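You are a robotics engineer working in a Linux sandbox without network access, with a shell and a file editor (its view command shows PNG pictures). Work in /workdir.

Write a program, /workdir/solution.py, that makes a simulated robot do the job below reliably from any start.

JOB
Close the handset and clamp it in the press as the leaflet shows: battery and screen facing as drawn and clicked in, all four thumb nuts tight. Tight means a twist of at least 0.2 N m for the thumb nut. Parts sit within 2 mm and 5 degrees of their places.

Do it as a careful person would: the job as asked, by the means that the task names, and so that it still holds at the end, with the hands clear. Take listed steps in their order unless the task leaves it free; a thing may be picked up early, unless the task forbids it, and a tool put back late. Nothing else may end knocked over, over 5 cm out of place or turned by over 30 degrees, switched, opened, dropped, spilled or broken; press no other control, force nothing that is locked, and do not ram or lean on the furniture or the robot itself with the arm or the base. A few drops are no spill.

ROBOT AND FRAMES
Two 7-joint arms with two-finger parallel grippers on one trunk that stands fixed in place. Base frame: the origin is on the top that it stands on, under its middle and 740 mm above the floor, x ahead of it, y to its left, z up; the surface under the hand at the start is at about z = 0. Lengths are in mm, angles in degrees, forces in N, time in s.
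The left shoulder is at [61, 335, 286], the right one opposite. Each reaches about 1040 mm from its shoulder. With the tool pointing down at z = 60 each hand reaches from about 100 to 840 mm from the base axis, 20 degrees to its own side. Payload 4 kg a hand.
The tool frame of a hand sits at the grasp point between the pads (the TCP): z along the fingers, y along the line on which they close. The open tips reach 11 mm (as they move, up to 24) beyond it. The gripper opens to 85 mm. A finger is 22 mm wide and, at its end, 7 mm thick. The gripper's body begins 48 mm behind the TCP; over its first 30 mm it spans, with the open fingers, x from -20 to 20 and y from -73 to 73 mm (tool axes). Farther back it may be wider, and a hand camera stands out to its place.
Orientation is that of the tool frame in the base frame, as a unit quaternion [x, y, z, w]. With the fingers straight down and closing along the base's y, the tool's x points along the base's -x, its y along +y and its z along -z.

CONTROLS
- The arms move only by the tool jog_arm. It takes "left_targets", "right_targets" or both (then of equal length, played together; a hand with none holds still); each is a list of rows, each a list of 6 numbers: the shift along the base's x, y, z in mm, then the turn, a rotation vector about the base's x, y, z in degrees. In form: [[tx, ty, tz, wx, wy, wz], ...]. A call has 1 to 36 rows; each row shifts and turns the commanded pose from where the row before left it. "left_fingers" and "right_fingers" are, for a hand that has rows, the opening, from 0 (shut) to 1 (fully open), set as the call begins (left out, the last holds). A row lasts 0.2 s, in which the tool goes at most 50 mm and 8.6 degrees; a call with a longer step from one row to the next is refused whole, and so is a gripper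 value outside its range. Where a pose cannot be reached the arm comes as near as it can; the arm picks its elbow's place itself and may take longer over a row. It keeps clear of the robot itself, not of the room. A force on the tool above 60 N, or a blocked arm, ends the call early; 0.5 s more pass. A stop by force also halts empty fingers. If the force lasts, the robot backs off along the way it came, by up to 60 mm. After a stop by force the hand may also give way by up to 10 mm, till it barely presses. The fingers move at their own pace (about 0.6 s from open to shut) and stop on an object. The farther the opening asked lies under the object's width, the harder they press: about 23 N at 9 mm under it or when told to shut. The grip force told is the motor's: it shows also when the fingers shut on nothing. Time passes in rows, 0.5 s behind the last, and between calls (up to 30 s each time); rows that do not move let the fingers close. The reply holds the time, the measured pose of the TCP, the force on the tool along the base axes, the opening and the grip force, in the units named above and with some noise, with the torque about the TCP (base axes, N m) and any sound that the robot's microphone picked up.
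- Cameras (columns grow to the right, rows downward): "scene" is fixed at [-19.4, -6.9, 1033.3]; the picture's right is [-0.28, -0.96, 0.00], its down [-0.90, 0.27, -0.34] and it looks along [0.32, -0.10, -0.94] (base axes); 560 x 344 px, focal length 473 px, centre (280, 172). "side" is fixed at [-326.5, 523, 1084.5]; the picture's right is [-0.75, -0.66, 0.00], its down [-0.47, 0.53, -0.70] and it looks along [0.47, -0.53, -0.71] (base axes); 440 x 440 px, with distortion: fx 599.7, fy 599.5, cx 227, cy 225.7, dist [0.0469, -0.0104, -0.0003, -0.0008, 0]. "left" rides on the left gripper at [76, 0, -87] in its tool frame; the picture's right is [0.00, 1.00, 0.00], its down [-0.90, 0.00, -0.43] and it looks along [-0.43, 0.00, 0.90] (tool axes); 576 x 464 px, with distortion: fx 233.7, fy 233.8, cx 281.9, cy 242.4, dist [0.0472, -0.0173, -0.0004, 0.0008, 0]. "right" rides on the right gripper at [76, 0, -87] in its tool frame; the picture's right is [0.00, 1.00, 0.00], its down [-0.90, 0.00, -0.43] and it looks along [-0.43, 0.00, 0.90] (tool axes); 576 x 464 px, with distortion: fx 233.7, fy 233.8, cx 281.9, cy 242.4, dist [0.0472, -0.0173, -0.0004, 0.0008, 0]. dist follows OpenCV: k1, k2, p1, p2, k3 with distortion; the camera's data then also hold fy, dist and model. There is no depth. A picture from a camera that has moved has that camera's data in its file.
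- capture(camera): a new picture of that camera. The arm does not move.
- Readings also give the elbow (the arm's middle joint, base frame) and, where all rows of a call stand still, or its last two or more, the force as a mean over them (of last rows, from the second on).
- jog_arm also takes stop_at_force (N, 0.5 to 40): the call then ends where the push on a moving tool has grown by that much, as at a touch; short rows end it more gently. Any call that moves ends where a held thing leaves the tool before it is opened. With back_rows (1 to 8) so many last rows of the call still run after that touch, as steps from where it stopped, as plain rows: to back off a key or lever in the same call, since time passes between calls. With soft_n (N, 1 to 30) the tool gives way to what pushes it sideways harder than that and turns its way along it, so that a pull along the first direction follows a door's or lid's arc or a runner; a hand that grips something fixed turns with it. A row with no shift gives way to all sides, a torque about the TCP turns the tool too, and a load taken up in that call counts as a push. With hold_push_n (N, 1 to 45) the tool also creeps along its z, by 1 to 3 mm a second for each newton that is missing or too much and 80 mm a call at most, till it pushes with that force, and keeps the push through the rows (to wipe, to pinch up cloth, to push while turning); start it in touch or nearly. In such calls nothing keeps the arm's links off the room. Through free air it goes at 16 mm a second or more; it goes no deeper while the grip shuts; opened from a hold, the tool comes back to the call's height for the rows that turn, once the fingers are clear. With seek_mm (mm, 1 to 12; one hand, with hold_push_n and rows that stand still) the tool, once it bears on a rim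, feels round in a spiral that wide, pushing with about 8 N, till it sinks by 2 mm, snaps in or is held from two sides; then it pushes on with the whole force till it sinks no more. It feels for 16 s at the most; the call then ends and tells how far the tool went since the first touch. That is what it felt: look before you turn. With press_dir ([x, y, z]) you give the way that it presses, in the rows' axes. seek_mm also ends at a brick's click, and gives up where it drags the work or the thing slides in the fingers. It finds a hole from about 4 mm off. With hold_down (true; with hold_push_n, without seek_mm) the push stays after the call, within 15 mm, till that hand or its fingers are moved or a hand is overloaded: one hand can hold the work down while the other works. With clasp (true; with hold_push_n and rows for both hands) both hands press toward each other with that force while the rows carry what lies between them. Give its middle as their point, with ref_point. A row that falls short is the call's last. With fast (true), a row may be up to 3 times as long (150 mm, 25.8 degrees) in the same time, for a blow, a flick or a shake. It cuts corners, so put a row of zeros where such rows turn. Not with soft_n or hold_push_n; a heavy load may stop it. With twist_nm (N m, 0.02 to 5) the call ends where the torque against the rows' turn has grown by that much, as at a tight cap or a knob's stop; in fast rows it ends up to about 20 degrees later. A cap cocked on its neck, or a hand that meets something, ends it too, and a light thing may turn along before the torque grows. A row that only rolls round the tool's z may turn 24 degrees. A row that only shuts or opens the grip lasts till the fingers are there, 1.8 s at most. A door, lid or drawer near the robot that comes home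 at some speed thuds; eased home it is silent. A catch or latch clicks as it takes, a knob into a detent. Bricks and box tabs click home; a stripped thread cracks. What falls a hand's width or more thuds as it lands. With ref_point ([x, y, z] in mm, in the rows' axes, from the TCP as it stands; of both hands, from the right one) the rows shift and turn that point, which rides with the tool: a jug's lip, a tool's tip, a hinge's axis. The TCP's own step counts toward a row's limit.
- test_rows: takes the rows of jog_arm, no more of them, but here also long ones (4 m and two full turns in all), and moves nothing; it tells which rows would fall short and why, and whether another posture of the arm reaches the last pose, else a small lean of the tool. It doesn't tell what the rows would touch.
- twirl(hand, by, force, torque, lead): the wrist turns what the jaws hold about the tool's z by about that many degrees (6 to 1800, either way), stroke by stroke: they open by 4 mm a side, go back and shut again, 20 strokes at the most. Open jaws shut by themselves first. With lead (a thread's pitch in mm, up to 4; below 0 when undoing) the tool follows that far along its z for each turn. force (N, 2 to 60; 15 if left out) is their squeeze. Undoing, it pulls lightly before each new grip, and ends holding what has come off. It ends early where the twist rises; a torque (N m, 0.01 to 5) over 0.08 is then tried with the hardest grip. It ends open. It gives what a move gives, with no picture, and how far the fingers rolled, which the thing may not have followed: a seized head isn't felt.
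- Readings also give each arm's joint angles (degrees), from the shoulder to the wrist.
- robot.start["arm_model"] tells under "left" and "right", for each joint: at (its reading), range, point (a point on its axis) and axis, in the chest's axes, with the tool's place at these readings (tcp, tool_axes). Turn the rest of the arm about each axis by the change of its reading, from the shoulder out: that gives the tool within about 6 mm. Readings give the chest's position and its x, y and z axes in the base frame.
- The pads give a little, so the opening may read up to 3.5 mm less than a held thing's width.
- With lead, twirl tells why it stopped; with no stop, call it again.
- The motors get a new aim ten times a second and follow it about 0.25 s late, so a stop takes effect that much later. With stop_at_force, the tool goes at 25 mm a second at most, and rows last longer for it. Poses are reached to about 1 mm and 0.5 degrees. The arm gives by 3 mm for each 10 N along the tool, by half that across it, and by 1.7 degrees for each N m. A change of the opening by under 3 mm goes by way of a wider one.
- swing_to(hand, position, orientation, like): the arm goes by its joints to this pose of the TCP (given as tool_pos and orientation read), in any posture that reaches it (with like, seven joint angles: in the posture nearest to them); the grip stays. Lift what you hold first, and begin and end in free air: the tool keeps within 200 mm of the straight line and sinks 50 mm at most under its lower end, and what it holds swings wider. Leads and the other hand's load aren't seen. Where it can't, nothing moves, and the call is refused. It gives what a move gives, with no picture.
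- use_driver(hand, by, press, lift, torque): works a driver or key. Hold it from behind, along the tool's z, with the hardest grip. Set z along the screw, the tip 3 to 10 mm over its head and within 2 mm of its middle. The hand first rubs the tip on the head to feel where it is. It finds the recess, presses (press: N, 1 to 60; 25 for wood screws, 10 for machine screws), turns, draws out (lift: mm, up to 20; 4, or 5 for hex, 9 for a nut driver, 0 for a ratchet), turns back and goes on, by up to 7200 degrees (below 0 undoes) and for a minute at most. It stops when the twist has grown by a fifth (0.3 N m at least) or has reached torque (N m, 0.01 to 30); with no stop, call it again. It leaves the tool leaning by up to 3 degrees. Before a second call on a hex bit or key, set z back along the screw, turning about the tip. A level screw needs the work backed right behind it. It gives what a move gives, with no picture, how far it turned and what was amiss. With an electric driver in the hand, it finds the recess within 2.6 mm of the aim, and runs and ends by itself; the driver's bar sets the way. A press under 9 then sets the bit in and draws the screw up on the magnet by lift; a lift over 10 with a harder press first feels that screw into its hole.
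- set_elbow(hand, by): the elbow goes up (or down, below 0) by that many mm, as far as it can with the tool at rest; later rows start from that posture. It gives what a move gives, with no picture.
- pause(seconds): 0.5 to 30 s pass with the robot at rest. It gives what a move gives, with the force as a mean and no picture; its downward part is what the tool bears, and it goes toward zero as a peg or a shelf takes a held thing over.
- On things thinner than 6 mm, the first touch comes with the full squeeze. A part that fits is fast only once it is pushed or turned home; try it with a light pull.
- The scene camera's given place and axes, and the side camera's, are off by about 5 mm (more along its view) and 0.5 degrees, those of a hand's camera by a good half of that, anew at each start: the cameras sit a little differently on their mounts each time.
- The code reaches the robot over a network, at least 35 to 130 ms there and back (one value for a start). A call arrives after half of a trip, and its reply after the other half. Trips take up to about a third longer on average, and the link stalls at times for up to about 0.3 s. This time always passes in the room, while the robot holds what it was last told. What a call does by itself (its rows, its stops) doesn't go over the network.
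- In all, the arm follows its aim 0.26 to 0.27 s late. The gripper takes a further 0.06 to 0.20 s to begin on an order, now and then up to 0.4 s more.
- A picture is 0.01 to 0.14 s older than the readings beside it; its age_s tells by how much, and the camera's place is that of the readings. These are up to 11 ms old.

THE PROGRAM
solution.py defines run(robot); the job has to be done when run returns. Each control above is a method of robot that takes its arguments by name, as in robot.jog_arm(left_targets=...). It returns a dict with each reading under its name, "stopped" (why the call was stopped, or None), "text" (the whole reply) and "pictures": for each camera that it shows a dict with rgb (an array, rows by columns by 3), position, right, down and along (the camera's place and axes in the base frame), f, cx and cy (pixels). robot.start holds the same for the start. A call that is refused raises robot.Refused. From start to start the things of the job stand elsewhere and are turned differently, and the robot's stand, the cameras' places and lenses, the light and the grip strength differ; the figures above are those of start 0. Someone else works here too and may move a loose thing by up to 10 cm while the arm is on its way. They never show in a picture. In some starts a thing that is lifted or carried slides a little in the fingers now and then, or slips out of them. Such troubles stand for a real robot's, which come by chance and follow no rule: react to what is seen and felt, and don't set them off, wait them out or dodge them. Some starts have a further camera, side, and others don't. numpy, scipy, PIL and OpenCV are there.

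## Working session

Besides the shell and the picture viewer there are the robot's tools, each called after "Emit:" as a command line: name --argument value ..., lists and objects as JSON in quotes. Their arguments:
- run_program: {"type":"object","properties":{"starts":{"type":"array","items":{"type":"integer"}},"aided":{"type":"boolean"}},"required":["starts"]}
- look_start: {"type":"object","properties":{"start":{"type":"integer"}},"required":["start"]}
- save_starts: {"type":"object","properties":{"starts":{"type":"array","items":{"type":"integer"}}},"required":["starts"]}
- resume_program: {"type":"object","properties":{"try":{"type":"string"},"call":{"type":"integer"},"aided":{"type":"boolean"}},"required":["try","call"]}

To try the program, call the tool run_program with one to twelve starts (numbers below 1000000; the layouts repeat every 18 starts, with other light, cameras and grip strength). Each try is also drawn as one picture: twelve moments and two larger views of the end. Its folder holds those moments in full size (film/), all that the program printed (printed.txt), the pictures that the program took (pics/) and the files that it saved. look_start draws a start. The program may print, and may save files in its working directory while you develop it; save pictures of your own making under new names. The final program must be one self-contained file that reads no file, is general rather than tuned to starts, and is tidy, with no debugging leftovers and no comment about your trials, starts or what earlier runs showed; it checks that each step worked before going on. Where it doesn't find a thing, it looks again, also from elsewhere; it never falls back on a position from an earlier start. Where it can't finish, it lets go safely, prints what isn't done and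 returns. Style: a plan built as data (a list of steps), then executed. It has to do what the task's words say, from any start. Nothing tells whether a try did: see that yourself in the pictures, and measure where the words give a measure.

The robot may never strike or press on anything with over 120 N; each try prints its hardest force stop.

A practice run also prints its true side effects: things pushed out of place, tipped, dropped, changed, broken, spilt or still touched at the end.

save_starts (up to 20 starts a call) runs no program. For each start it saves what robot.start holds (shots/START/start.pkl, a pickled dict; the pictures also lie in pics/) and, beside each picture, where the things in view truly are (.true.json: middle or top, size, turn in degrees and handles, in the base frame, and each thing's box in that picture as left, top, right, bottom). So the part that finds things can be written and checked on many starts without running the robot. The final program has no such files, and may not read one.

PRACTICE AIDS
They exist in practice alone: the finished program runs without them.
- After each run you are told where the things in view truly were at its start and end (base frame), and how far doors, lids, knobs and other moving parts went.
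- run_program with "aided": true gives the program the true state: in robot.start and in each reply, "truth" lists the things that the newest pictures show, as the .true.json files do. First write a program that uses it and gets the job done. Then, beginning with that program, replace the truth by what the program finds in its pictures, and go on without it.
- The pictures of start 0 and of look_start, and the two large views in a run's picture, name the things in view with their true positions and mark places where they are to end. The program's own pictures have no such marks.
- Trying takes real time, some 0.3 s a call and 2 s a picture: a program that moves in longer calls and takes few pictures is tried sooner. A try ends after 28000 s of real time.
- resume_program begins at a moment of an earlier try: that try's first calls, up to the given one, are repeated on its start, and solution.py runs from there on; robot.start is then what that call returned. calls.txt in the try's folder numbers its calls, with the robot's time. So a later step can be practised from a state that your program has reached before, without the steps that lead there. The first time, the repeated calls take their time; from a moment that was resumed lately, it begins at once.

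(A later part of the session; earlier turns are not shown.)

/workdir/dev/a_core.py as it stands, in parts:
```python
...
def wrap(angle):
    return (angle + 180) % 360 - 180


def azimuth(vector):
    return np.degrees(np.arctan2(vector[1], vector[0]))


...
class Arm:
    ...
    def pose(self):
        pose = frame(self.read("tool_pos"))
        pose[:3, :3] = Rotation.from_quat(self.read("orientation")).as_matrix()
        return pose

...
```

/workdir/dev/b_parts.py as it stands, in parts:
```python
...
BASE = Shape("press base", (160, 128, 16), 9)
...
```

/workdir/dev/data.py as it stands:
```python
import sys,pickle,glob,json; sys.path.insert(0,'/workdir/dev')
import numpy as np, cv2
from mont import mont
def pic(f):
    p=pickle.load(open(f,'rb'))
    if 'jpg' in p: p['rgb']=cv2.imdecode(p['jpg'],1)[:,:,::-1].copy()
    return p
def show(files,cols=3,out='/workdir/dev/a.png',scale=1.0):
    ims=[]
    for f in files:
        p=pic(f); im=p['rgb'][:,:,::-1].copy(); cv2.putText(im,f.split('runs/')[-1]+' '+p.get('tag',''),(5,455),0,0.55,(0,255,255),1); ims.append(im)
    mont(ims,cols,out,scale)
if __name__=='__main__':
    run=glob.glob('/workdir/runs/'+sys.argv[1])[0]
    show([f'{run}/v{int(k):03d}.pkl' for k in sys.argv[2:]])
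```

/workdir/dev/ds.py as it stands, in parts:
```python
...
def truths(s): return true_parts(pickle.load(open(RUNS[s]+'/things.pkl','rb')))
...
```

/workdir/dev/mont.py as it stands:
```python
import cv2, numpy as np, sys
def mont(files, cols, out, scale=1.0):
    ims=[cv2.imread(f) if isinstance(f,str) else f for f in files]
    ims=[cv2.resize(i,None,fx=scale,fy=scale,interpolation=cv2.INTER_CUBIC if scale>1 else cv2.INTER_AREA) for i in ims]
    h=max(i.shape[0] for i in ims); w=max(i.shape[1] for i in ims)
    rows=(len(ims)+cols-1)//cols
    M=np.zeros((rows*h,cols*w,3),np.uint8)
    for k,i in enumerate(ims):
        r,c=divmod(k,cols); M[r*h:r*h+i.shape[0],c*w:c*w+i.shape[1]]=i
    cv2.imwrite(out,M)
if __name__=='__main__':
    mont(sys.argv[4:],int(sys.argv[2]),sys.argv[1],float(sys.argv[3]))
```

```bash
cd /workdir; cat dev/b_parts.py; cat dev/c_see.py
```

```text
# ---------------------------------------------------------------- the parts

@dataclass(frozen=True)
class Shape:
    name: str
    size: tuple             # length, width, height
    corner: float           # radius of the outline's corners
    tips: float = 0         # height of the fingertips above its underside, when held
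    bore: float = 0         # diameter of the hole, for the round parts
    hub: float = 0          # height of the narrow foot that it stands on
    count: int = 1

    @property
    def width(self):
        """Its width between the fingers."""
        return KNOB.size[1] if self is PLATE else self.size[1]


BASE = Shape("press base", (160, 128, 16), 9)
BLUE_PAD = Shape("blue pad", (124, 59, 4), 8, tips=0.8)
HANDSET = Shape("open handset", (124, 59, 7), 8, tips=1.5)
BATTERY = Shape("battery", (80, 33, 4), 1, tips=1.0)
SCREEN = Shape("screen", (124, 59, 4), 8, tips=1.0)
RED_PAD = Shape("red pad", (124, 59, 5), 8, tips=1.0)
SLEEVE = Shape("sleeve", (14, 14, 19), 7, tips=6, bore=6.5, count=4)
PLATE = Shape("clear plate", (144, 118, 8), 8, tips=21)
KNOB = Shape("knob", (28, 28, 16), 14)
NUT = Shape("thumb nut", (25.5, 25.5, 15), 12.75, tips=4, bore=6, hub=5, count=4)

KNOB_ON_PLATE = frame((0, 0, 22))
STUDS = [(52, 48), (-52, -48), (-52, 48), (52, -48)]    # on the base, in crosswise order
STUD_TOP, GUIDE_TOP = 34, 16.5                          # above the base's top face
LEAFLET = frame((168, 0, -8), (0, 30, 0)) @ frame((50, 0, 150))     # leans back behind the base


@dataclass(eq=False)
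class Part:
    shape: Shape
    pose: np.ndarray
    score: float = 0
    views: list = field(default_factory=list)   # the pictures that show it at this pose
    seated: bool = False

    @property
    def position(self):
        return self.pose[:3, 3]

    @property
    def bottom(self):
        return apply(self.pose, hull_points(self.shape))[:, 2].min()

    def solids(self):
        solids = [Solid(self.pose, self.shape.size, self.shape.corner)]
        if self.shape is PLATE:
            solids.append(Solid(self.pose @ frame((0, 0, 15)), (28, 28, 30), 14))
        if self.shape is BASE:
            solids.append(Solid(self.pose @ LEAFLET, (100, 1200, 310)))
            for x, y in np.sign(STUDS):
                solids.append(Solid(self.pose @ frame((52 * x, 48 * y, 8)), (6, 6, 2 * STUD_TOP), 3))
                solids.append(Solid(self.pose @ frame((60 * x, 27.5 * y, 8)), (15, 15, 2 * GUIDE_TOP)))
        return solids


def hull_points(shape):
    """Points round the rims of a part's two faces."""
    half = np.array(shape.size) / 2
    if shape.bore:
        angles, sides = lattice(np.radians(range(0, 360, 30)), (-1, 1)).T
        return np.c_[np.cos(angles), np.sin(angles), sides] * half
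    return lattice(np.linspace(-1, 1, 9), np.linspace(-1, 1, 5), (-1, 1)) * half


def tips_above(tool, gap, level):
    """The tool's pose, raised as far as it takes to keep the fingertips above the level."""
    corners = lattice((-11, 11), (-gap / 2 - 7, gap / 2 + 7), [tip_depth(gap)])
    return raised(tool, max(0, level - apply(tool, corners)[:, 2].min()))


def grips(part, leans):
    """Ways to take hold of a part: (cost, the tool's pose, that pose in the part's frame)."""
    shape, floor = part.shape, part.bottom
    underside = -shape.size[2] / 2
    headings = range(0, 360, 15) if shape.bore or shape is PLATE else (0, 180)
    poses = [part.pose, part.pose @ FLIP] if shape.bore and slope(part.pose) > 60 else [part.pose]
    for pose, heading, lean in itertools.product(poses, headings, leans):
        grip = backed(pointing((0, 0, underside + shape.tips), heading, lean), tip_depth(shape.width))
        tool = pose @ tips_above(grip, shape.width, underside + 0.8)
        if abs(tool[2, 1]) < 0.45 and slope(tool) < 58 and tool[2, 2] < 0:
            tool = tips_above(tool, shape.width, floor + 0.8)
            yield abs(lean) + slope(tool) + 150 * abs(tool[2, 1]), tool, inverse(pose) @ tool


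def ranked(options, chain, balls, solids, retreat):
    """Yield the options that the arm can reach and leave untouched, cheapest first.

    An option starts with its cost and a tool pose; retreat(pose, mm) is the way out from there.
    """
    numbers = itertools.count()
    queue = [(option[0] + abs(chain.twist(option[1])) / 25, next(numbers), False, option) for option in options]
    heapq.heapify(queue)
    while queue:
        cost, number, checked, option = heapq.heappop(queue)
        if checked:
            yield option
            continue
        poses = [retreat(option[1], distance) for distance in (0, 10, 25, HOVER)]
        if chain.solve(poses[0]) is not None and chain.solve(poses[-1]) is not None:
            room = clearance(poses, balls, solids)
            if room > 1:
                heapq.heappush(queue, (cost + 2 * max(0, 9 - room) ** 1.5, number, True, option))
# ---------------------------------------------------------------- pictures

class Mount:
    """How the hand's camera sits off the place that the robot gives for it."""
    error = np.eye(4)


class View:
    """A picture of the hand's camera."""

    def __init__(self, picture, tool, gap, mount):
        self.image, self.tool, self.mount = np.float32(picture["rgb"]), tool, mount
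        self.given = frame(picture["position"])
        self.given[:3, :3] = np.transpose([picture["right"], picture["down"], picture["along"]])
        self.focal = np.array([picture["f"], picture.get("fy", picture["f"])])
        self.centre = np.array([picture["cx"], picture["cy"]])
        self.lens = picture.get("dist", np.zeros(5))
        self.free = np.zeros(self.image.shape[:2], np.uint8)
        self.free[4:-75, 4:-4] = 1          # the gripper's body fills the lowest rows
        for block in finger_blocks(gap):
            cv2.fillConvexPoly(self.free, cv2.convexHull(self.project(apply(tool, block)).astype(np.int32)), 0)
        self.free = cv2.erode(self.free, np.ones((5, 5), np.uint8))

    @property
    def camera(self):
        return self.given @ self.mount.error

    def project(self, points, camera=None):
        """The columns and rows at which these points show."""
        seen = apply(inverse(self.camera if camera is None else camera), points)
        flat = np.clip(seen[..., :2] / np.maximum(seen[..., 2:], 1), -1.6, 1.6)
        square = np.minimum((flat ** 2).sum(-1, keepdims=True), 3)
        k1, k2, p1, p2, k3 = self.lens
        radial = 1 + square * (k1 + square * (k2 + square * k3)) + 2 * (flat @ [p2, p1])[..., None]
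        return (flat * radial + square * [p2, p1]) * self.focal + self.centre

    def colours(self, pixels):
        grid = np.float32(pixels).reshape(-1, *pixels.shape[-2:])
        return cv2.remap(self.image, grid, None, cv2.INTER_CUBIC).reshape(*pixels.shape[:-1], 3)

    def shows(self, pixels):
        columns, rows = np.moveaxis(np.clip(pixels, 0, np.array(self.free.shape[::-1]) - 1).astype(int), -1, 0)
        return self.free[rows, columns] > 0


@functools.cache
def outline(size, corner):
    """Points round a rectangle with rounded corners, and their outward normals."""
    points, normals = [], []
    for quarter in range(4):
        turn = spin(90 * quarter)[:3, :3]
        ahead, aside = np.roll(size[:2], quarter) / 2 - corner
        count = int(aside / 2)
        angles = np.radians(np.r_[np.zeros(count), np.arange(7.5, 90, 15) if corner > 2 else []])
        offsets = np.r_[(np.arange(count) + 0.5) / max(count, 1) * 2 - 1, np.ones(len(angles) - count)] * aside
        outward = np.c_[np.cos(angles), np.sin(angles), 0 * angles]
        points.append((np.c_[0 * angles + ahead, offsets, 0 * angles] + corner * outward) @ turn.T)
        normals.append(outward @ turn.T)
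    return np.concatenate(points), np.concatenate(normals)


@dataclass
class Looks:
    """What a part looks like."""
    levels: tuple           # the heights that its underside is likely to rest at
    least: float            # the least score at which it counts as seen
    tint: tuple             # the mix of red, green and blue in which it outshines what lies round it
    patches: list           # (colour, points); the first one sets the brightness
    inlays: tuple = ()      # (size, middle, 1 if it outshines the rest, else -1)


def ring(radius, height):
    angles = np.radians(range(0, 360, 45))
    return np.c_[radius * np.cos(angles), radius * np.sin(angles), 0 * angles + height]


DARK, WHITE, GREY = (43, 37, 31), (183, 165, 137), (110, 98, 83)
PAD_POINTS = lattice((-55, -20, 20, 55), (-24, 0, 24), [2])
LOOKS = {
    BASE: Looks((0,), 0.5, (1, 0, -0.6),
                [(GREY, lattice((-74, -30, 0, 30, 74), (-57, 0, 57), [8])),
                 (DARK, np.r_[lattice((-65, 65), (-27, 27), [24]), lattice((-59, 59), (-32.5, 32.5), [24])])]),
    BLUE_PAD: Looks((14, 5, 0), 0.6, (-1, 0, 1), [((46, 86, 124), PAD_POINTS)]),
    RED_PAD: Looks((14, 5, 0), 0.6, (1, -1, 0), [((138, 45, 26), PAD_POINTS)]),
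    HANDSET: Looks((14, 5, 0), 0.35, (1, 0.3, -0.7),
                   [((126, 111, 91), lattice((-25, 2, 30), [18.5], [2.6])),
                    (DARK, lattice((-35, -5, 25), (-18, 0), [0])),
                    ((132, 70, 21), lattice([54], (0, 6, 12), [2])),
                    ((104, 78, 50), lattice([43], (-20, -8, 4), [-1]))],
                   [((20, 13), (-25, 18.5, 2.6), 1), ((26, 13), (2.1, 18.5, 2.6), 1), ((24, 13), (30.2, 18.5, 2.6), 1),
                    ((7.5, 21.7), (54, 6.2, 2.1), 1), ((80.6, 34), (-2.6, -7.5, -0.3), -1)]),
    BATTERY: Looks((14, 5, 0), 0.35, (0.3, 0, -1),
                   [((165, 108, 20), lattice([36], (-11, 0, 11), [2])),
                    (DARK, lattice((-36, -14, -2, 26), (-11, 0, 11), [2])),
                    (WHITE, lattice([-26], (-10, 0, 10), [2]))],
                   [((9.4, 24.3), (-26.1, 0, 2.3), -1)]),
    SCREEN: Looks((14, 5, 0), 0.45, (0.5, 0.5, 0.5),
                  [(WHITE, lattice((-49, 49, 58), (-10, 10), [2])),
                   (DARK, lattice((-38, 0, 38), (-19, 0, 19), [2])),
                   (WHITE, lattice([53.3], (-15, 15), [2])), (GREY, lattice([-53.3], (-15, 15), [2]))],
                  [((88.7, 50.7), (0, 0, 2.5), -1)]),
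    SLEEVE: Looks((0, 5), 0.3, (0.7, 0.5, 0), [(WHITE, ring(5.2, 9.5)), (DARK, ring(0.7, 9.5))]),
    NUT: Looks((0, 5), 0.3, (1, -1, 0), [((157, 29, 20), ring(8, 7.5)), (DARK, ring(0.7, 7.5))]),
    KNOB: Looks((23, 18), 0.45, (-0.5, -0.5, -0.5),
                [((125, 116, 95), ring(40, -18)), (DARK, np.r_[ring(5, 8), ring(11, 8)])]),
    PLATE: Looks((5, 0), 0.3, (-2.5, 1.6, 0.6), [(DARK, ring(9, 30))]),
}


def edges(shape, eye):
    """The edges that a part shows to an eye in its frame: points, their directions, the ways outward."""
    points, normals = outline(shape.size, shape.corner)
    along, top, bottom = np.cross(UP, normals), shape.size[2] / 2, shape.hub - shape.size[2] / 2
    rays = (eye - points) / norm(eye)
    facing = (rays * normals).sum(1)
    apart = facing * abs(rays[:, 2]) * (top - bottom) > 0.012 * norm(eye)
    found = []
    for side, height in ((1, top), (-1, bottom)):
        if side * (eye[2] - height) > 0:
            chosen = (facing <= 0) | apart
            found.append((points[chosen] + height * UP, along[chosen], normals[chosen]))
            if shape.bore and abs(eye[2]) > 0.4 * norm(eye):
                found.append((normals * shape.bore / 2 + side * top * UP, along, -normals))
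        else:
            chosen = (facing > 0) & ((facing < 0.35) | bool(shape.bore))    # more aslant, what it rests on shows
            found.append((points[chosen] + height * UP, along[chosen], normals[chosen] + side * UP))
    if shape.corner == shape.size[0] / 2 and norm(eye[:2]) > 0.3 * norm(eye):
        reach = np.degrees(np.arccos(min(1, shape.corner / norm(eye[:2]))))
        for angle in azimuth(eye) + np.array([reach, -reach]):
            line = apply(spin(angle), lattice([shape.corner], [0], np.arange(bottom + 2, top - 1, 2.5)))
            found.append((line, 0 * line + UP, line * [1, 1, 0]))
    for size, middle, sign in LOOKS[shape].inlays:
        points, normals = outline(size, 1)
        found.append((points + middle, np.cross(UP, normals), sign * normals))
    return [np.concatenate(each) for each in zip(*found)]


def matches(shape, pose, view, reach):
    """For the part's edge points in view: the nearby edge in the picture, its normal and its contrast."""
    points, *ways = edges(shape, apply(inverse(pose), view.camera[:3, 3]))
    pixels = view.project(apply(pose, points))
    along, outward = (view.project(apply(pose, points + 0.1 * way)) - pixels for way in ways)
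    along /= np.maximum(norm(along), 1e-9)[:, None]
    across = along[:, ::-1] * [1, -1]
    across *= np.where((across * outward).sum(1, keepdims=True) < 0, -1, 1)
    steps = np.arange(-reach - 1.5, reach + 1.6, 0.5)
    lines = pixels[:, None] + steps[:, None] * across[:, None]
    profile = view.colours(lines + np.multiply.outer([-1, 0, 1], along)[:, :, None]).mean(0)
    drop = profile[:, :-2] - profile[:, 2:]
    change = np.maximum(drop @ LOOKS[shape].tint, 0.1 * norm(drop))
    before, here, after = change[:, :-2], change[:, 1:-1], change[:, 2:]
    peaks = np.where((here >= before) & (here > after), here, 0)
    places = steps[2:-2] + 0.25 * (before - after) / np.minimum(before - 2 * here + after, -1e-6)
    best = np.arange(len(points)), (np.sqrt(peaks) * np.exp(-0.5 * (steps[2:-2] / reach) ** 2)).argmax(1)
    targets = pixels + np.clip(places[best], -reach - 1, reach + 1)[:, None] * across
    seen = view.shows(lines).all(1)
    return points[seen], targets[seen], across[seen], np.minimum(peaks[best][seen] / 6, 1)


def fit(shape, pose, views, play, reaches=(5, 3, 2, 1.5), mount_play=(0,) * 6):
    """Move a part's pose, within its play along and about its axes, till its edges meet the pictures'.

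    With mount_play the camera's mount is corrected as well.
    """
    spread, values, mount = np.r_[play, mount_play], np.zeros(12), views[0].mount
    free, first = np.flatnonzero(spread), mount.error

    def state(values):
        return pose @ frame(values[:3], values[3:6]), first @ frame(values[6:9], values[9:])

    def misses(values):
        at, error = state(values)
        return np.concatenate([((view.project(apply(at, points), view.given @ error) - targets) * across).sum(1)
                               for view, (points, targets, across, _) in zip(views, found)])

    for reach in reaches:
        found = [matches(shape, state(values)[0], view, reach) for view in views]
        contrast, miss = np.concatenate([each[3] for each in found]), misses(values)
        rates = np.array([misses(values + 0.01 * np.eye(12)[k]) - miss for k in free]).T * 100
        change = np.zeros(len(free))
        for scale in (reach, reach / 2, reach / 4, reach / 4):
            weights = contrast ** 2 / (1 + ((miss + rates @ change) / scale) ** 2) ** 2
            change = -np.linalg.solve(rates.T * weights @ rates + np.diag(spread[free] ** -2.0),
                                      rates.T * weights @ miss + values[free] / spread[free] ** 2)
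        values[free] += change
        mount.error = state(values)[1]
    return state(values)[0]


def support(shape, pose, view):
    """The share of the part's edges that the picture bears out; zero if most of them are hidden."""
    points, targets, _, contrast = matches(shape, pose, view, 1.5)
    if len(points) < 0.6 * len(edges(shape, apply(inverse(pose), view.camera[:3, 3]))[0]):
        return 0.0
    return np.mean(contrast * np.exp(-(norm(view.project(apply(pose, points)) - targets) / 1.2) ** 2))


def likeness(shape, pose, view):
    """How well the picture's colours agree with the part's, from 0 to 1, however bright the light."""
    eye = apply(inverse(pose), view.camera[:3, 3])
    openness = np.clip(eye[2] / norm(eye) / 0.6, -1, 1) if shape.bore else 1
    gain, scores = None, []
    for colour, points in LOOKS[shape].patches[:None if abs(openness) == 1 else 1]:
        pixels = view.project(apply(pose, points * [1, 1, openness]))
        if view.shows(pixels).any():
            wanted = np.log(np.add(colour, 40))
            errors = np.log(np.maximum(view.colours(pixels[view.shows(pixels)]), 0) + 40) - wanted
            light, hue = errors.mean(1), errors.std(1) / (0.08 + 0.45 * wanted.std())
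            gain = np.clip(np.median(light), -0.35, 0.35) if gain is None else gain
            if colour is DARK:
                light, hue = np.maximum(light, gain), hue / 4
            scores.append(np.exp(-((light - gain) / 0.55) ** 2 - hue ** 2).mean())
    return np.sqrt(np.mean(scores) * min(scores)) if scores else 0.0


def proposals(shape, rest, view, count):
    """The poses, turned and shifted from a way of resting, at which a part's outline fits best."""
    cell, eye = min(3, shape.size[1] / 13), view.camera[:3, 3]
    cells = fft.next_fast_len(int(2.2 * eye[2] / cell))
    span, top = (np.arange(cells) - cells / 2) * cell, apply(rest, hull_points(shape))[:, 2].max()
    ground = lattice(eye[0] + span, eye[1] + span, [top]).reshape(cells, cells, 3)
    pixels = view.project(ground)
    along_x, along_y = np.gradient(cv2.GaussianBlur(view.colours(pixels) @ np.float32(LOOKS[shape].tint), (0, 0), 0.8))
    spectrum = fft.fft2((along_x + 1j * along_y) * view.shows(pixels) / (np.hypot(along_x, along_y) + 4))
    points, _, outward = edges(shape, apply(inverse(rest), 1e4 * UP))
    yaws = range(0, 360, 6) if shape.corner < shape.size[0] / 2 else range(0, 180, 20) if slope(rest) > 45 else [0]
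    scores = []
    for yaw in yaws:
        turn, pattern = (spin(yaw) @ rest)[:2, :3], np.zeros_like(spectrum)
        np.add.at(pattern, tuple(np.rint(turn @ points.T / cell).astype(int)), -outward @ turn.T @ [1, 1j])
        scores.append(fft.ifft2(spectrum * fft.fft2(pattern).conj()).real / len(points))
    best = np.max(scores, 0)
    peaks = np.argwhere((best == cv2.dilate(best, np.ones((7, 7)))) & (best > 0.12))
    peaks = sorted(map(tuple, peaks), key=lambda peak: -best[peak])[:count]
    return [frame(ground[peak] * [1, 1, 0]) @ spin(yaws[np.argmax([score[peak] for score in scores])]) @ rest
            for peak in peaks]


def score(shape, pose, view):
    return support(shape, pose, view) * likeness(shape, pose, view)


def facing(shape, pose, view):
    """The pose, or the pose turned end for end if that looks more like the picture."""
    return max((pose, pose @ spin(180)), key=lambda each: score(shape, each, view))


def measure(shape, pose, views):
    """The part that lies near this pose, as the pictures that show it place it.

    It stands flat on one of the usual surfaces, unless a pose of its own fits clearly better.
    """
    views = [view for view in views if norm(view.camera[:2, 3] - pose[:2, 3]) < 1.3 * view.camera[2, 3]
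             and support(shape, pose, view) > 0]
    if not views:
        return Part(shape, pose)
    nearest = max(views, key=lambda view: score(shape, pose, view))
    ray, turn = pose[:3, 3] - nearest.camera[:3, 3], 0 if shape.bore else 5
    upright = moved(pose, np.r_[0, 0, 0, -tipping(pose[:3, 2])])
    tried = [(0, fit(shape, frame(ray * (level + shape.size[2] / 2 - pose[2, 3]) / ray[2]) @ upright, views,
                     (3, 3, 0, 0, 0, turn), (4, 2.5, 1.5))) for level in LOOKS[shape].levels if slope(pose) < 60]
    tried.append((0.1, fit(shape, pose, views, (3, 3, 3, 15, 15, turn), (4, 3, 3, 2, 2, 1.5))))
    supports = [np.array([support(shape, each, view) for view in views]) for _, each in tried]
    choice = np.argmax([np.mean(each ** 2) ** 0.5 - doubt for each, (doubt, _) in zip(supports, tried)])
    pose = tried[choice][1]
    scores = supports[choice] * [likeness(shape, pose, view) for view in views]
    best = np.sort(np.r_[scores, 0.6 * scores.max()])[-2:].mean()
    return Part(shape, pose, best, [view for view, each in zip(views, scores) if each > 0.4 * best])


def find(shape, views, wanted, vacant):
    """Up to so many parts of a shape, in places that vacant(point) allows."""
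    if shape is PLATE:
        return [plate_at(knob) for knob in find(KNOB, views, wanted, vacant)]
    rests = [frame((0, 0, level + shape.size[2] / 2)) for level in LOOKS[shape].levels[::2]]
    parts = []
    for rest in rests + ([frame((0, 0, 7), (0, 90, 0))] if shape is SLEEVE else []):
        found = []
        for view in views if len(parts) < wanted else []:
            for pose in proposals(shape, rest, view, 16 if shape.bore else 4):
                if vacant(pose[:3, 3]) and all(norm(pose[:2, 3] - part.position[:2]) > 22 for part in parts):
                    pose = facing(shape, fit(shape, pose, [view], (5, 5, 0, 0, 0, 5), (4, 2)), view)
                    if score(shape, pose, view) > 0.15 and not any(
                            view in part.views and norm(pose[:2, 3] - part.position[:2]) < 4 for part in found):
                        found.append(measure(shape, pose, views))
        for part in sorted(found, key=lambda part: -part.score):
            if part.score > LOOKS[shape].least and all(
                    norm(part.position - other.position) > 0.9 * shape.size[1] for other in parts):
                parts.append(part)
    return parts[:wanted]


def plate_at(knob):
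    """The clear plate under its knob."""
    poses = [knob.pose @ inverse(KNOB_ON_PLATE) @ spin(yaw) for yaw in range(0, 180, 2)]
    return measure(PLATE, max(poses, key=lambda pose: sum(support(PLATE, pose, view) for view in knob.views)), knob.views)
```

```bash
cd /workdir; cat dev/dbg.py; cat dev/truth.py; cat dev/e_survey.py; cat dev/ds.py; cat dev/p11.py
```

```text
# ---- debugging hooks (development only)
import pickle, time, traceback
np.set_printoptions(precision=1, suppress=True, linewidth=220)
_log = None
def log(*a):
    global _log
    _log = _log or open('log.txt', 'w', buffering=1); print(*a, file=_log)
class Spy:
    def __init__(s, robot, quiet=False):
        s.r = robot; s.start = robot.start; s.Refused = robot.Refused; s.last = robot.start; s.n = 0; s.k = 0; s.quiet = quiet; s.t0 = time.time(); s.tag = ''
        pickle.dump({k: v for k, v in robot.start.items()}, open('start.pkl', 'wb'))
    def __getattr__(s, name):
        def f(**kw):
            r = getattr(s.r, name)(**kw); s.n += 1
            if name == 'capture':
                p = dict(r['pictures'][kw['camera']]); p['jpg'] = cv2.imencode('.png', np.array(p.pop('rgb'))[:, :, ::-1])[1]
                p['read'] = {k: v for k, v in s.last.items() if k.startswith(('right', 'clock'))}; p['truth'] = r.get('truth'); p['tag'] = s.tag
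                pickle.dump(p, open('v%03d.pkl' % s.k, 'wb')); log('  #%d capture v%03d %s' % (s.n, s.k, s.tag)); s.k += 1
            elif 'clock' in r:
                s.last = r; h = 'left' if 'left_targets' in kw or kw.get('hand') == 'left' else 'right'
                P = np.eye(4); P[:3, :3] = Rotation.from_quat(r[h + '_orientation']).as_matrix(); t = tipping(-P[:3, 2])
                extra = [x[:110] for x in r['text'].split('\n') if not x.startswith(('left', 'right', 'clock', 'chest'))]
                opts = {k: (len(v) if k.endswith('targets') else round(v * 85) if k.endswith('fingers') else v) for k, v in kw.items() if k not in ('hand', 'position', 'orientation', 'like')}
                if not s.quiet: log('  #%d %s %s t%.0f/%.0f %s h%.1f tilt%.1f gap%.1f F%s Tz%.2f J%s %s' % (s.n, name[:5], ' '.join('%s=%s' % (k.replace('right_', '')[:4], v) for k, v in opts.items()), r['clock'], time.time() - s.t0, r[h + '_tool_pos'], azimuth((frame(turn=-t) @ P)[:3, 0]), norm(t), r[h + '_finger_gap'], np.round(r[h + '_contact_force']).astype(int), r[h + '_ft_torque'][2], str(np.round(r[h + '_joint angles']).astype(int)) + ' E' + str(np.round(r[h + '_elbow']).astype(int)), ' | '.join(extra)))
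            else: log('  #%d %s %s' % (s.n, name, r['text'][:200]))
            return r
        return f
NAMES = {'press base': BASE, 'blue silicone pad': BLUE_PAD, 'open handset': HANDSET, 'long battery': BATTERY, 'new screen': SCREEN, 'red silicone pad': RED_PAD, 'stop sleeve': SLEEVE, 'press plate': PLATE, 'thumb nut': NUT}
def true_parts(things):
    out = []
    for t in things:
        sh = NAMES.get(t['name'])
        if sh is None: continue
        x, y, z = t['centre']; b = t['foot_top_z'][0]; tilt = t.get('tilt', 0)
        if sh.bore and tilt > 60: pose = frame((x, y, z)) @ spin(t['yaw'] + 90) @ frame(turn=(0, 90, 0))
        elif sh.bore: pose = frame((x, y, b + sh.size[2] / 2 if tilt < 3 else z))
        else: pose = frame((x, y, b + sh.size[2] / 2)) @ spin(t['yaw'] + 90)
        p = Part(sh, pose); p.tilt = tilt; out.append(p)
    return out
def run(robot):
    robot = Spy(robot); arm = Arm(robot, 'right'); left = Arm(robot, 'left')
    T = {(t['name'], tuple(t['centre'])): t for t in robot.start['truth']}
    a = left.pose; goal = pointing((300, 560, 330), azimuth(a[:3, 0]) + azimuth(left.chain.wrist(pointing((300, 560, 330), 0))) - azimuth(left.chain.wrist(a)))
    left.move(goal)
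    fixed = TRUNK + [column(arm.chain.shoulder, 94, 340)]
    def look(tag):
        robot.tag = tag; r = robot.capture(camera='right')
        for t in r['truth']:
            if not any(k[0] == t['name'] and norm(np.subtract(k[1], t['centre'])) < 3 for k in T): T[(t['name'], tuple(t['centre']))] = t
    views = [((330, -490, 250), 0, 0), ((200, -560, 250), -30, 10), ((330, -150, 250), 0, 0), ((200, -110, 250), 20, 10), ((290, 130, 250), 0, 0)]
    arm.swing(pointing(*views[0]))
    for v in views:
        arm.travel(pointing(*v), fixed); look('survey')
    P = true_parts(T.values()); pickle.dump(list(T.values()), open('things.pkl', 'wb'))
    base = [p for p in P if p.shape is BASE][0]; px, py = base.position[:2]
    for h, z, off in [(0, 190, 30), (90, 100, 30), (0, 100, 30), (-70, 100, 30)]:
        p = pointing((px, py, z), h) @ frame((off - 76, 0, 0))
        arm.travel(p, fixed); look('cal')
    order = [BLUE_PAD, HANDSET, BATTERY, SCREEN, RED_PAD, SLEEVE, PLATE, NUT]
    for p in sorted([p for p in P if p is not base], key=lambda p: order.index(p.shape)):
        solids = fixed + [x for q in P if q is not p for x in q.solids()]
        gap = p.shape.width + (18 if p.shape.bore else 12)
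        o = next(ranked(grips(p, (0, 4, -4, 8, -8, 14, -14, 20, -20, 27, -27, 35, -35, 45, -45)), arm.chain, hand_balls(gap), solids, backed), None)
        try:
            arm.travel(backed(o[1], HOVER), solids + p.solids(), gap)
            arm.call('set_elbow', hand='right', by=300)
            look('hover ' + p.shape.name); log('   want', arm.chain.solve(backed(o[1], HOVER)))
            arm.move(backed(o[1], 36))
            arm.move(backed(o[1], HOVER))
        except Exception as e: print(p.shape.name, p.position, repr(e)); log('FAIL', e)
    arm.travel(pointing((px, py, 200), 0), solids)
import sys,pickle,glob,time,os; sys.path.insert(0,'/workdir/dev'); sys.path.insert(0,'/workdir')
import numpy as np, cv2
np.set_printoptions(precision=2, suppress=True, linewidth=220)
cv2.setNumThreads(1)
G={}
for f in ['a_core','b_parts','c_see','truth']:
    if os.path.exists(f'/workdir/dev/{f}.py'): exec(compile(open(f'/workdir/dev/{f}.py').read(),f'/workdir/dev/{f}.py','exec'),globals())
from data import pic
from mont import mont
RUNS={int(r.split('start')[1]):r for r in glob.glob('/workdir/runs/01[23]_start*')}
def tool_of(p):
    T=frame(p['read']['right_tool_pos']); T[:3,:3]=Rotation.from_quat(p['read']['right_orientation']).as_matrix(); return T
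def files(s): return sorted(glob.glob(RUNS[s]+'/v*.pkl'))
def truths(s): return true_parts(pickle.load(open(RUNS[s]+'/things.pkl','rb')))
def view(f,mount):
    p=pic(f); v=View(p,tool_of(p),p['read']['right_finger_gap'],mount); v.tag=p['tag']; v.truth=p['truth']; return v
def views(s,cal=True):
    m=Mount()
    if cal: m.error=pickle.load(open('/workdir/dev/cals.pkl','rb'))[s]
    return [view(f,m) for f in files(s)]
def draw(v,items,k=3,half=None,mask=True):
    im=cv2.resize(np.uint8(v.image[:,:,::-1]),None,fx=k,fy=k,interpolation=cv2.INTER_CUBIC)
    if mask:
        for c in cv2.findContours(v.free,cv2.RETR_LIST,cv2.CHAIN_APPROX_SIMPLE)[0]: cv2.polylines(im,[c*k+k//2],True,(255,0,255),1)
    for sh,pose in items:
        pts=edges(sh,apply(inverse(pose),v.camera[:3,3]))[0]
        for u in (v.project(apply(pose,pts))+.5)*k-.5: cv2.circle(im,tuple(np.int32(u*8)),9,(0,255,0),-1,cv2.LINE_AA,3)
    if half:
        c=np.clip((v.project(items[0][1][:3,3])*k).astype(int),half,np.array(im.shape[1::-1])-half); im=im[c[1]-half:c[1]+half,c[0]-half:c[0]+half].copy()
    return im
from ds import *
from multiprocessing import Pool
def one(s):
    V=views(s); P=truths(s); out=[]; found=[]; t=time.time()
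    st=pickle.load(open(RUNS[s]+'/start.pkl','rb')); fixed=TRUNK+[column(Chain(st,'right').shoulder,94,340)]
    for sh in (BASE,BLUE_PAD,HANDSET,BATTERY,SCREEN,RED_PAD,PLATE,NUT,SLEEVE):
        solids=fixed+[x for p in found for x in p.solids()]
        def vacant(pt): return pt[0]>-25 and all(x.distance(np.r_[pt[:2],x.pose[2,3]])>3 for x in solids if x.pose[2,3]<60 or x is fixed[-1]) and (not found or pt[0]<found[0].position[0]+175 and pt[1]<found[0].position[1]+(200 if sh.bore else 400))
        F=find(sh,V[:9] if sh is not BASE else V[:5],sh.count,vacant); found+=F; T=[p for p in P if p.shape is sh]
        for f in F:
            p=min(T,key=lambda p:norm(p.position-f.position)); e=step_to(p.pose,f.pose)
            hv=[v for v in V[9:] if v.tag.endswith(sh.name) and norm(apply(inverse(v.tool),f.position)[:2])<14]
            h=measure(sh,f.pose,f.views+hv[:1]); h.pose=fit(sh,h.pose,hv[:1],(3,3,0,0,0,0 if sh.bore else 3),(3,2,1.5)) if hv else h.pose; eh=step_to(p.pose,h.pose)
            out.append((s,sh.name,e,eh,f.score,len(f.views),p.tilt,slope(f.pose),slope(h.pose),score(sh,h.pose,hv[0]) if hv else -1,f.position))
        if len(F)<len(T): print(s,'MISSING',sh.name,[p.position for p in T if all(norm(p.position-f.position)>10 for f in F)])
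    return out,time.time()-t
if __name__=='__main__':
    R=Pool(2).map(one,range(18)); print('time',np.mean([r[1] for r in R])); R=[x for r in R for x in r[0]]
    for n in dict.fromkeys(r[1] for r in R):
        A=[r for r in R if r[1]==n]; good=[r for r in A if norm(r[2][:3])<4 and r[6]<3 and r[7]<1]
        for r in A:
            if not any(r is g for g in good) or (n in('open handset','battery','screen') and abs(r[2][5])>3): print('    ODD',r[0],r[1],r[10],r[2][:3],'score %.2f n%d tilt %d/%.0f/%.0f hover %.2f'%r[4:10])
        E=np.array([r[2] for r in good]); H=np.array([r[3] for r in good]); E[:,5]=(E[:,5]+90)%180-90; H[:,5]=(H[:,5]+90)%180-90; k=[0,1,2,5]
        print(n,len(good),'survey',E[:,k].mean(0),E[:,k].std(0),'hover',H[:,k].mean(0),H[:,k].std(0),'minscore',np.sort([r[4] for r in good])[:3],np.sort([r[9] for r in good if r[9]>=0])[:4])
```

```bash
cd /workdir; ls runs | head -80; ls shots | head -40; cat dev/t2.py | head -120; cat start0/pics/000_scene.true.json 2>/dev/null | head -50
```

```text
004_start2
005_start2
006_start2
007_start2
008_start2
009_start2
010_start2
011_start0
011_start1
011_start7
012_start0
012_start1
012_start3
012_start5
012_start6
012_start7
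013_start10
013_start11
013_start12
013_start13
013_start14
013_start15
013_start16
013_start17
013_start2
013_start4
013_start8
013_start9
0
1
10
11
12
13
14
15
16
17
18
19
2
20
21
22
23
24
25
26
27
28
29
3
30
31
32
33
34
35
4
5
6
7
8
9
import sys,pickle,time,json,glob; sys.path.insert(0,'/workdir')
from solution import *
def things(s):
    T={}
    for f in glob.glob(f'/workdir/shots/{s}/pics/*.true.json'):
        for t in json.load(open(f))['things']: T[(t['name'],tuple(t['centre']))]=t
    return list(T.values())
if __name__=='__main__':
  for s in range(18):
    st=pickle.load(open(f'shots/{s}/start.pkl','rb')); c=Chain(st,'right'); P=true_parts(things(s)); out=[]; t=time.time()
    for p in P:
        if p.shape is BASE: continue
        solids=TRUNK+[column(c.shoulder,94,340)]+[x for q in P if q is not p for x in q.solids()]
        gap=p.shape.width+(18 if p.shape.bore else 12); balls=hand_balls(gap)
        o=next(ranked(grips(p,(0,4,-4,8,-8,14,-14,20,-20,27,-27,35,-35,45,-45)),c,balls,solids,backed),None)
        if o is None: out.append(f'{p.shape.name} {p.position[:2]} NONE'); continue
        cl=clearance([backed(o[1],d) for d in (0,10,25,48)],balls,solids)
        if slope(o[1])>1 or cl<9: out.append(f'{p.shape.name[-6:]} {p.position[:2].astype(int)} tw{c.twist(o[1]):.0f} lean{-np.degrees(np.arcsin(o[1][2,0])):.0f} cl{cl:.0f}')
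    print(s,'%.1fs'%(time.time()-t),' | '.join(out))
```

View /workdir/start0/pics/000_scene.png

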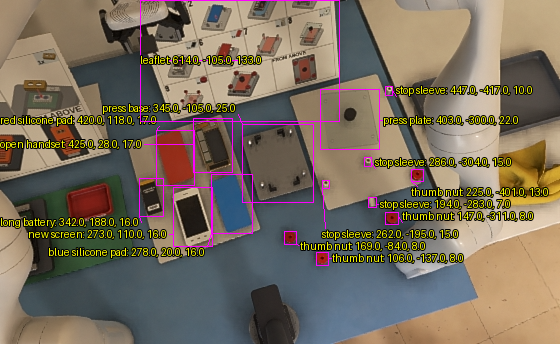

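```bash
cd /workdir/dev; cat > q1.py <<'E'
from ds import *
for s in range(18):
    P=truths(s); b=[p for p in P if p.shape is BASE][0]; o=b.position
    print(s,'base',o[:2].astype(int),'yaw %.0f'%azimuth(b.pose[:3,0]),' '.join('%s(%d,%d%s)'%({'blue pad':'B','open handset':'H','battery':'b','screen':'S','red pad':'R','sleeve':'s','clear plate':'P','thumb nut':'n'}[p.shape.name],*(p.position-o)[:2],'' if p.shape.bore else ',%d'%wrap(azimuth(p.pose[:3,0]))) for p in sorted(P,key=lambda p:p.shape.name) if p is not b))
E
python q1.py; sed -n 1,40p ../runs/012_start0/log.txt | cut -c1-220
```

```text
0 base [ 345 -105] yaw 0 b(-3,293,3) B(-67,125,3) P(58,-195,-9) H(80,133,3) R(75,223,3) S(-72,215,3) s(-83,-90) s(-151,-178) s(-59,-199) s(102,-312) n(-120,-296) n(-239,-32) n(-176,21) n(-198,-206)
1 base [ 295 -155] yaw 0 b(-85,299,1) B(-155,133,1) P(62,-181,-19) H(-8,135,1) R(-10,225,1) S(-157,223,1) s(-166,-7) s(-74,-248) s(-292,-278) s(-215,-290) n(-99,-151) n(-176,-45) n(122,-24) n(69,-310)
2 base [ 345 -105] yaw 0 b(8,285,0) B(-65,120,0) P(78,-185,0) H(82,120,0) R(82,210,0) S(-65,210,0) s(120,4) s(0,-279) s(-157,-29) s(-114,16) n(-193,-131) n(-228,2) n(-160,23) n(-105,-188)
3 base [ 345 -105] yaw 0 b(8,285,0) B(-65,120,0) P(78,-185,0) H(82,120,0) R(82,210,0) S(-65,210,0) s(-36,-284) s(-151,36) s(-237,-57) s(-190,-128) n(-209,18) n(136,-30) n(-80,-309) n(-255,-102)
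4 base [ 345 -105] yaw 0 b(-36,302,1) B(-106,136,1) P(78,-185,0) H(41,138,1) R(39,228,1) S(-108,226,1) s(-158,58) s(-127,18) s(-161,-217) s(-231,-286) n(-41,-238) n(-244,-71) n(-49,-179) n(-235,-10)
5 base [295 -55] yaw 0 b(0,291,2) B(-69,124,2) P(78,-185,0) H(78,128,2) R(76,218,2) S(-71,214,2) s(-197,39) s(113,-30) s(-134,42) s(-100,-218) n(-274,-161) n(-186,-63) n(-186,-184) n(-43,-198)
6 base [ 295 -105] yaw 0 b(8,285,0) B(-65,120,0) P(78,-185,0) H(82,120,0) R(82,210,0) S(-65,210,0) s(-245,53) s(117,-268) s(-136,2) s(32,-282) n(-186,-96) n(-212,-27) n(-102,-132) n(-177,57)
7 base [ 345 -405] yaw 0 b(-8,296,1) B(-79,131,1) P(78,-185,0) H(68,132,1) R(67,222,1) S(-80,221,1) s(120,22) s(-196,-210) s(-166,61) s(47,-278) n(-259,-283) n(-123,-268) n(-52,-155) n(-168,-54)
8 base [345 -55] yaw 0 b(-9,307,-3) B(-92,146,-3) P(25,-151,167) H(55,138,-3) R(60,228,-3) S(-86,236,-3) s(-247,-186) s(22,-274) s(-200,-131) s(-237,-143) n(140,-78) n(-85,-189) n(135,46) n(-174,-38)
9 base [295 -55] yaw 0 b(-20,290,1) B(-89,124,1) P(78,-185,0) H(58,127,1) R(56,217,1) S(-91,214,1) s(142,40) s(137,-83) s(-26,-172) s(-274,-200) n(124,-18) n(-119,-36) n(-201,-94) n(-167,3)
10 base [345 -55] yaw 0 b(8,285,0) B(-65,120,0) P(78,-185,0) H(82,120,0) R(82,210,0) S(-65,210,0) s(-77,-159) s(-152,-39) s(-184,-2) s(-41,-205) n(130,-3) n(-226,94) n(-89,-99) n(8,-281)
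11 base [ 345 -105] yaw 0 b(-31,293,0) B(-105,128,0) P(72,-249,118) H(42,127,0) R(42,217,0) S(-105,218,0) s(-237,-63) s(45,-121) s(-104,-90) s(93,-96) n(-134,21) n(-43,-274) n(-143,-307) n(-235,-115)
12 base [345 -55] yaw 0 b(-30,298,-4) B(-114,138,-4) P(74,-247,-90) H(33,128,-4) R(39,218,-4) S(-108,228,-4) s(-47,-313) s(-120,-224) s(131,-1) s(-34,-136) n(-211,-43) n(-74,-259) n(-105,-120) n(-268,-195)
13 base [295 -55] yaw 0 b(8,285,0) B(-65,120,0) P(66,-258,98) H(82,120,0) R(82,210,0) S(-65,210,0) s(-190,-109) s(-86,-128) s(-181,-73) s(1,-101) n(-207,9) n(-38,-140) n(-136,-30) n(-63,-229)
14 base [ 345 -105] yaw 0 b(3,293,-1) B(-71,128,-1) P(44,-195,90) H(76,127,-1) R(77,217,-1) S(-70,218,-1) s(-127,-4) s(-239,-101) s(-247,-33) s(-141,-284) n(-117,-147) n(-218,61) n(-206,-27) n(-47,-232)
15 base [ 345 -205] yaw 0 b(-89,292,2) B(-155,124,2) P(64,-231,-75) H(-9,129,2) R(-12,219,2) S(-159,214,2) s(-109,8) s(110,2) s(-88,-206) s(-211,-238) n(118,97) n(-173,-31) n(-130,-129) n(-223,-191)
16 base [ 345 -405] yaw 0 b(-32,308,-1) B(-108,144,-1) P(73,-243,-177) H(39,141,-1) R(41,231,-1) S(-106,234,-1) s(-213,-174) s(106,44) s(-160,-203) s(-202,-31) n(-42,-105) n(-246,-274) n(-234,-95) n(-135,-27)
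17 base [ 345 -105] yaw 0 b(-7,303,-4) B(-92,144,-4) P(66,-270,-170) H(55,133,-4) R(61,223,-4) S(-86,234,-4) s(-194,-66) s(-174,-170) s(-191,-233) s(79,-175) n(-234,-88) n(138,-80) n(-148,-83) n(-59,-163)
  #1 jog_a left=14 t3/2 [299.6, 561.4, 329.2] h-108.0 tilt0.3 gap85.1 F[0 1 0] Tz0.03 J[-40   4   5  99   0  78 153] E[ 75 352 704] 
  #2 swing  t13/6 [329.7, -489.6, 250.5] h0.1 tilt0.2 gap85.3 F[0 0 0] Tz0.02 J[-30   5   1 113   0  62  31] E[  87 -351  705] 
  #3 jog_a targ=1 t14/7 [329.3, -490.8, 249.2] h0.1 tilt0.1 gap85.3 F[1 0 0] Tz-0.01 J[-30   5   1 113   0  62  31] E[  89 -353  702] 
  #4 capture v000 survey
  #5 jog_a targ=4 t15/9 [200.0, -559.0, 251.6] h-30.2 tilt10.0 gap85.3 F[ 1  1 -1] Tz0.00 J[-42   5  14 113   4  71  23] E[  84 -360  708] 
  #6 capture v001 survey
  #7 jog_a targ=12 t19/13 [329.0, -152.2, 249.5] h-0.1 tilt0.2 gap85.3 F[ 0 -1  1] Tz0.02 J[  5   8 -32 110   5  63 -39] E[ 117 -332  703] 
  #8 capture v002 survey
  #9 jog_a targ=4 t22/16 [203.2, -107.3, 249.9] h19.9 tilt9.9 gap85.3 F[0 1 1] Tz0.00 J[ 14   7 -40 113  -1  70 -34] E[ 113 -324  703] 
  #10 capture v003 survey
  #11 jog_a targ=7 t24/19 [288.4, 129.1, 250.5] h0.3 tilt0.2 gap85.3 F[0 0 0] Tz0.01 J[ 44  34 -34  76  19  76 -78] E[ 232 -172  637] 
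  #12 capture v004 survey
  #13 jog_a targ=7 t27/21 [300.8, -104.5, 188.6] h0.0 tilt0.3 gap85.3 F[-1  0  1] Tz0.01 J[ 13  15 -36 116  11  52 -55] E[ 168 -312  693] 
  #14 capture v005 cal
  #15 jog_a targ=12 t30/24 [344.3, -151.5, 99.9] h89.8 tilt0.3 gap85.3 F[ 0 -2  0] Tz0.01 J[ -4  32 -49 123  38  41  19] E[ 282 -352  644] 
  #16 capture v006 cal
  #17 jog_a targ=12 t34/27 [297.5, -105.6, 100.6] h0.3 tilt0.1 gap85.3 F[ 0  0 -1] Tz0.01 J[ 25  24 -24 125  17  34 -61] E[ 218 -262  673] 
  #18 capture v007 cal
  #19 jog_a targ=9 t37/29 [329.9, -59.8, 99.5] h-70.3 tilt0.1 gap85.3 F[0 0 0] Tz-0.01 J[  42   27   -4  116    3   37 -118] E[ 207 -203  660] 
  #20 capture v008 cal
  #21 jog_a targ=10 fing=71 t40/31 [276.7, 20.4, 81.4] h3.3 tilt0.4 gap71.3 F[-1  0  0] Tz-0.02 J[ 42  35 -23 110  21  39 -75] E[ 241 -172  634] 
  #22 set_e by=300 t41/32 [276.9, 20.0, 81.9] h3.1 tilt0.3 gap71.3 F[1 0 1] Tz-0.03 J[ 48  33 -15 110  14  38 -68] E[ 220 -166  642] 
  #23 capture v009 hover blue pad
   want [ 57.9  32.    0.  111.   -0.   37.  -54.9]
  #24 jog_a targ=1 t42/33 [277.4, 19.4, 69.4] h3.1 tilt0.3 gap71.3 F[0 0 0] Tz-0.03 J[ 47  35 -15 111  14  36 -68] E[ 226 -160  633] 
  #25 jog_a targ=1 t43/33 [278.8, 20.3, 81.9] h3.1 tilt0.4 gap71.3 F[0 0 0] Tz0.00 J[ 47  33 -15 111  13  38 -67] E[ 220 -166  641] 
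  #26 jog_a targ=4 fing=71 t44/34 [424.5, 27.5, 85.6] h2.6 tilt0.5 gap71.3 F[0 0 0] Tz-0.01 J[ 36  42 -14  90  13  50 -53] E[ 292 -172  598] 
  #27 set_e by=300 t45/35 [424.0, 27.5, 85.7] h2.6 tilt0.5 gap71.3 F[0 0 0] Tz0.02 J[ 36  42 -14  90  13  50 -53] E[ 291 -169  598] 
  #28 capture v010 hover open handset
   want [ 44.3  41.2   0.   90.7  -0.   48.1 -41.3]
  #29 jog_a targ=1 t46/36 [426.0, 29.0, 69.0] h3.2 tilt0.3 gap71.3 F[ 0  1 -1] Tz0.01 J[ 36  44 -14  90  13  48 -52] E[ 297 -166  588] 
  #30 jog_a targ=1 t47/36 [425.2, 27.1, 82.8] h3.1 tilt0.3 gap71.3 F[-1 -1 -1] Tz0.00 J[ 35  42 -15  90  13  49 -52] E[ 295 -173  597] 
  #31 jog_a targ=5 fing=45 t48/37 [341.0, 188.7, 83.4] h3.0 tilt0.3 gap45.3 F[0 1 0] Tz0.02 J[ 55  51 -12  71  12  59 -66] E[253 -65 553] 
  #32 set_e by=300 t50/38 [341.2, 188.6, 83.5] h3.1 tilt0.1 gap45.3 F[-1  1  0] Tz-0.04 J[ 55  51 -13  71  12  59 -66] E[248 -68 554] 
  #33 capture v011 hover battery
   want [ 61.3  49.6   0.   71.5  -0.   58.8 -58.3]
  #34 jog_a targ=1 t50/39 [342.3, 187.7, 75.0] h3.1 tilt0.1 gap45.3 F[ 1  0 -1] Tz0.03 J[ 55  51 -12  72  12  58 -66] E[251 -63 550] 
  #35 jog_a targ=1 t51/39 [342.2, 188.4, 87.1] h2.5 tilt0.1 gap45.3 F[1 0 1] Tz-0.05 J[ 55  50 -12  71  11  60 -66] E[251 -66 557] 
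  #36 jog_a targ=3 fing=71 t52/40 [273.8, 109.7, 81.3] h3.0 tilt0.2 gap71.3 F[0 0 0] Tz0.02 J[ 55  40 -14  95  13  46 -72] E[ 220 -112  607] 
  #37 set_e by=300 t54/41 [274.1, 110.0, 81.0] h3.0 tilt0.1 gap71.3 F[0 0 0] Tz0.01 J[ 55  40 -14  95  13  46 -72] E[ 224 -110  607] 
```

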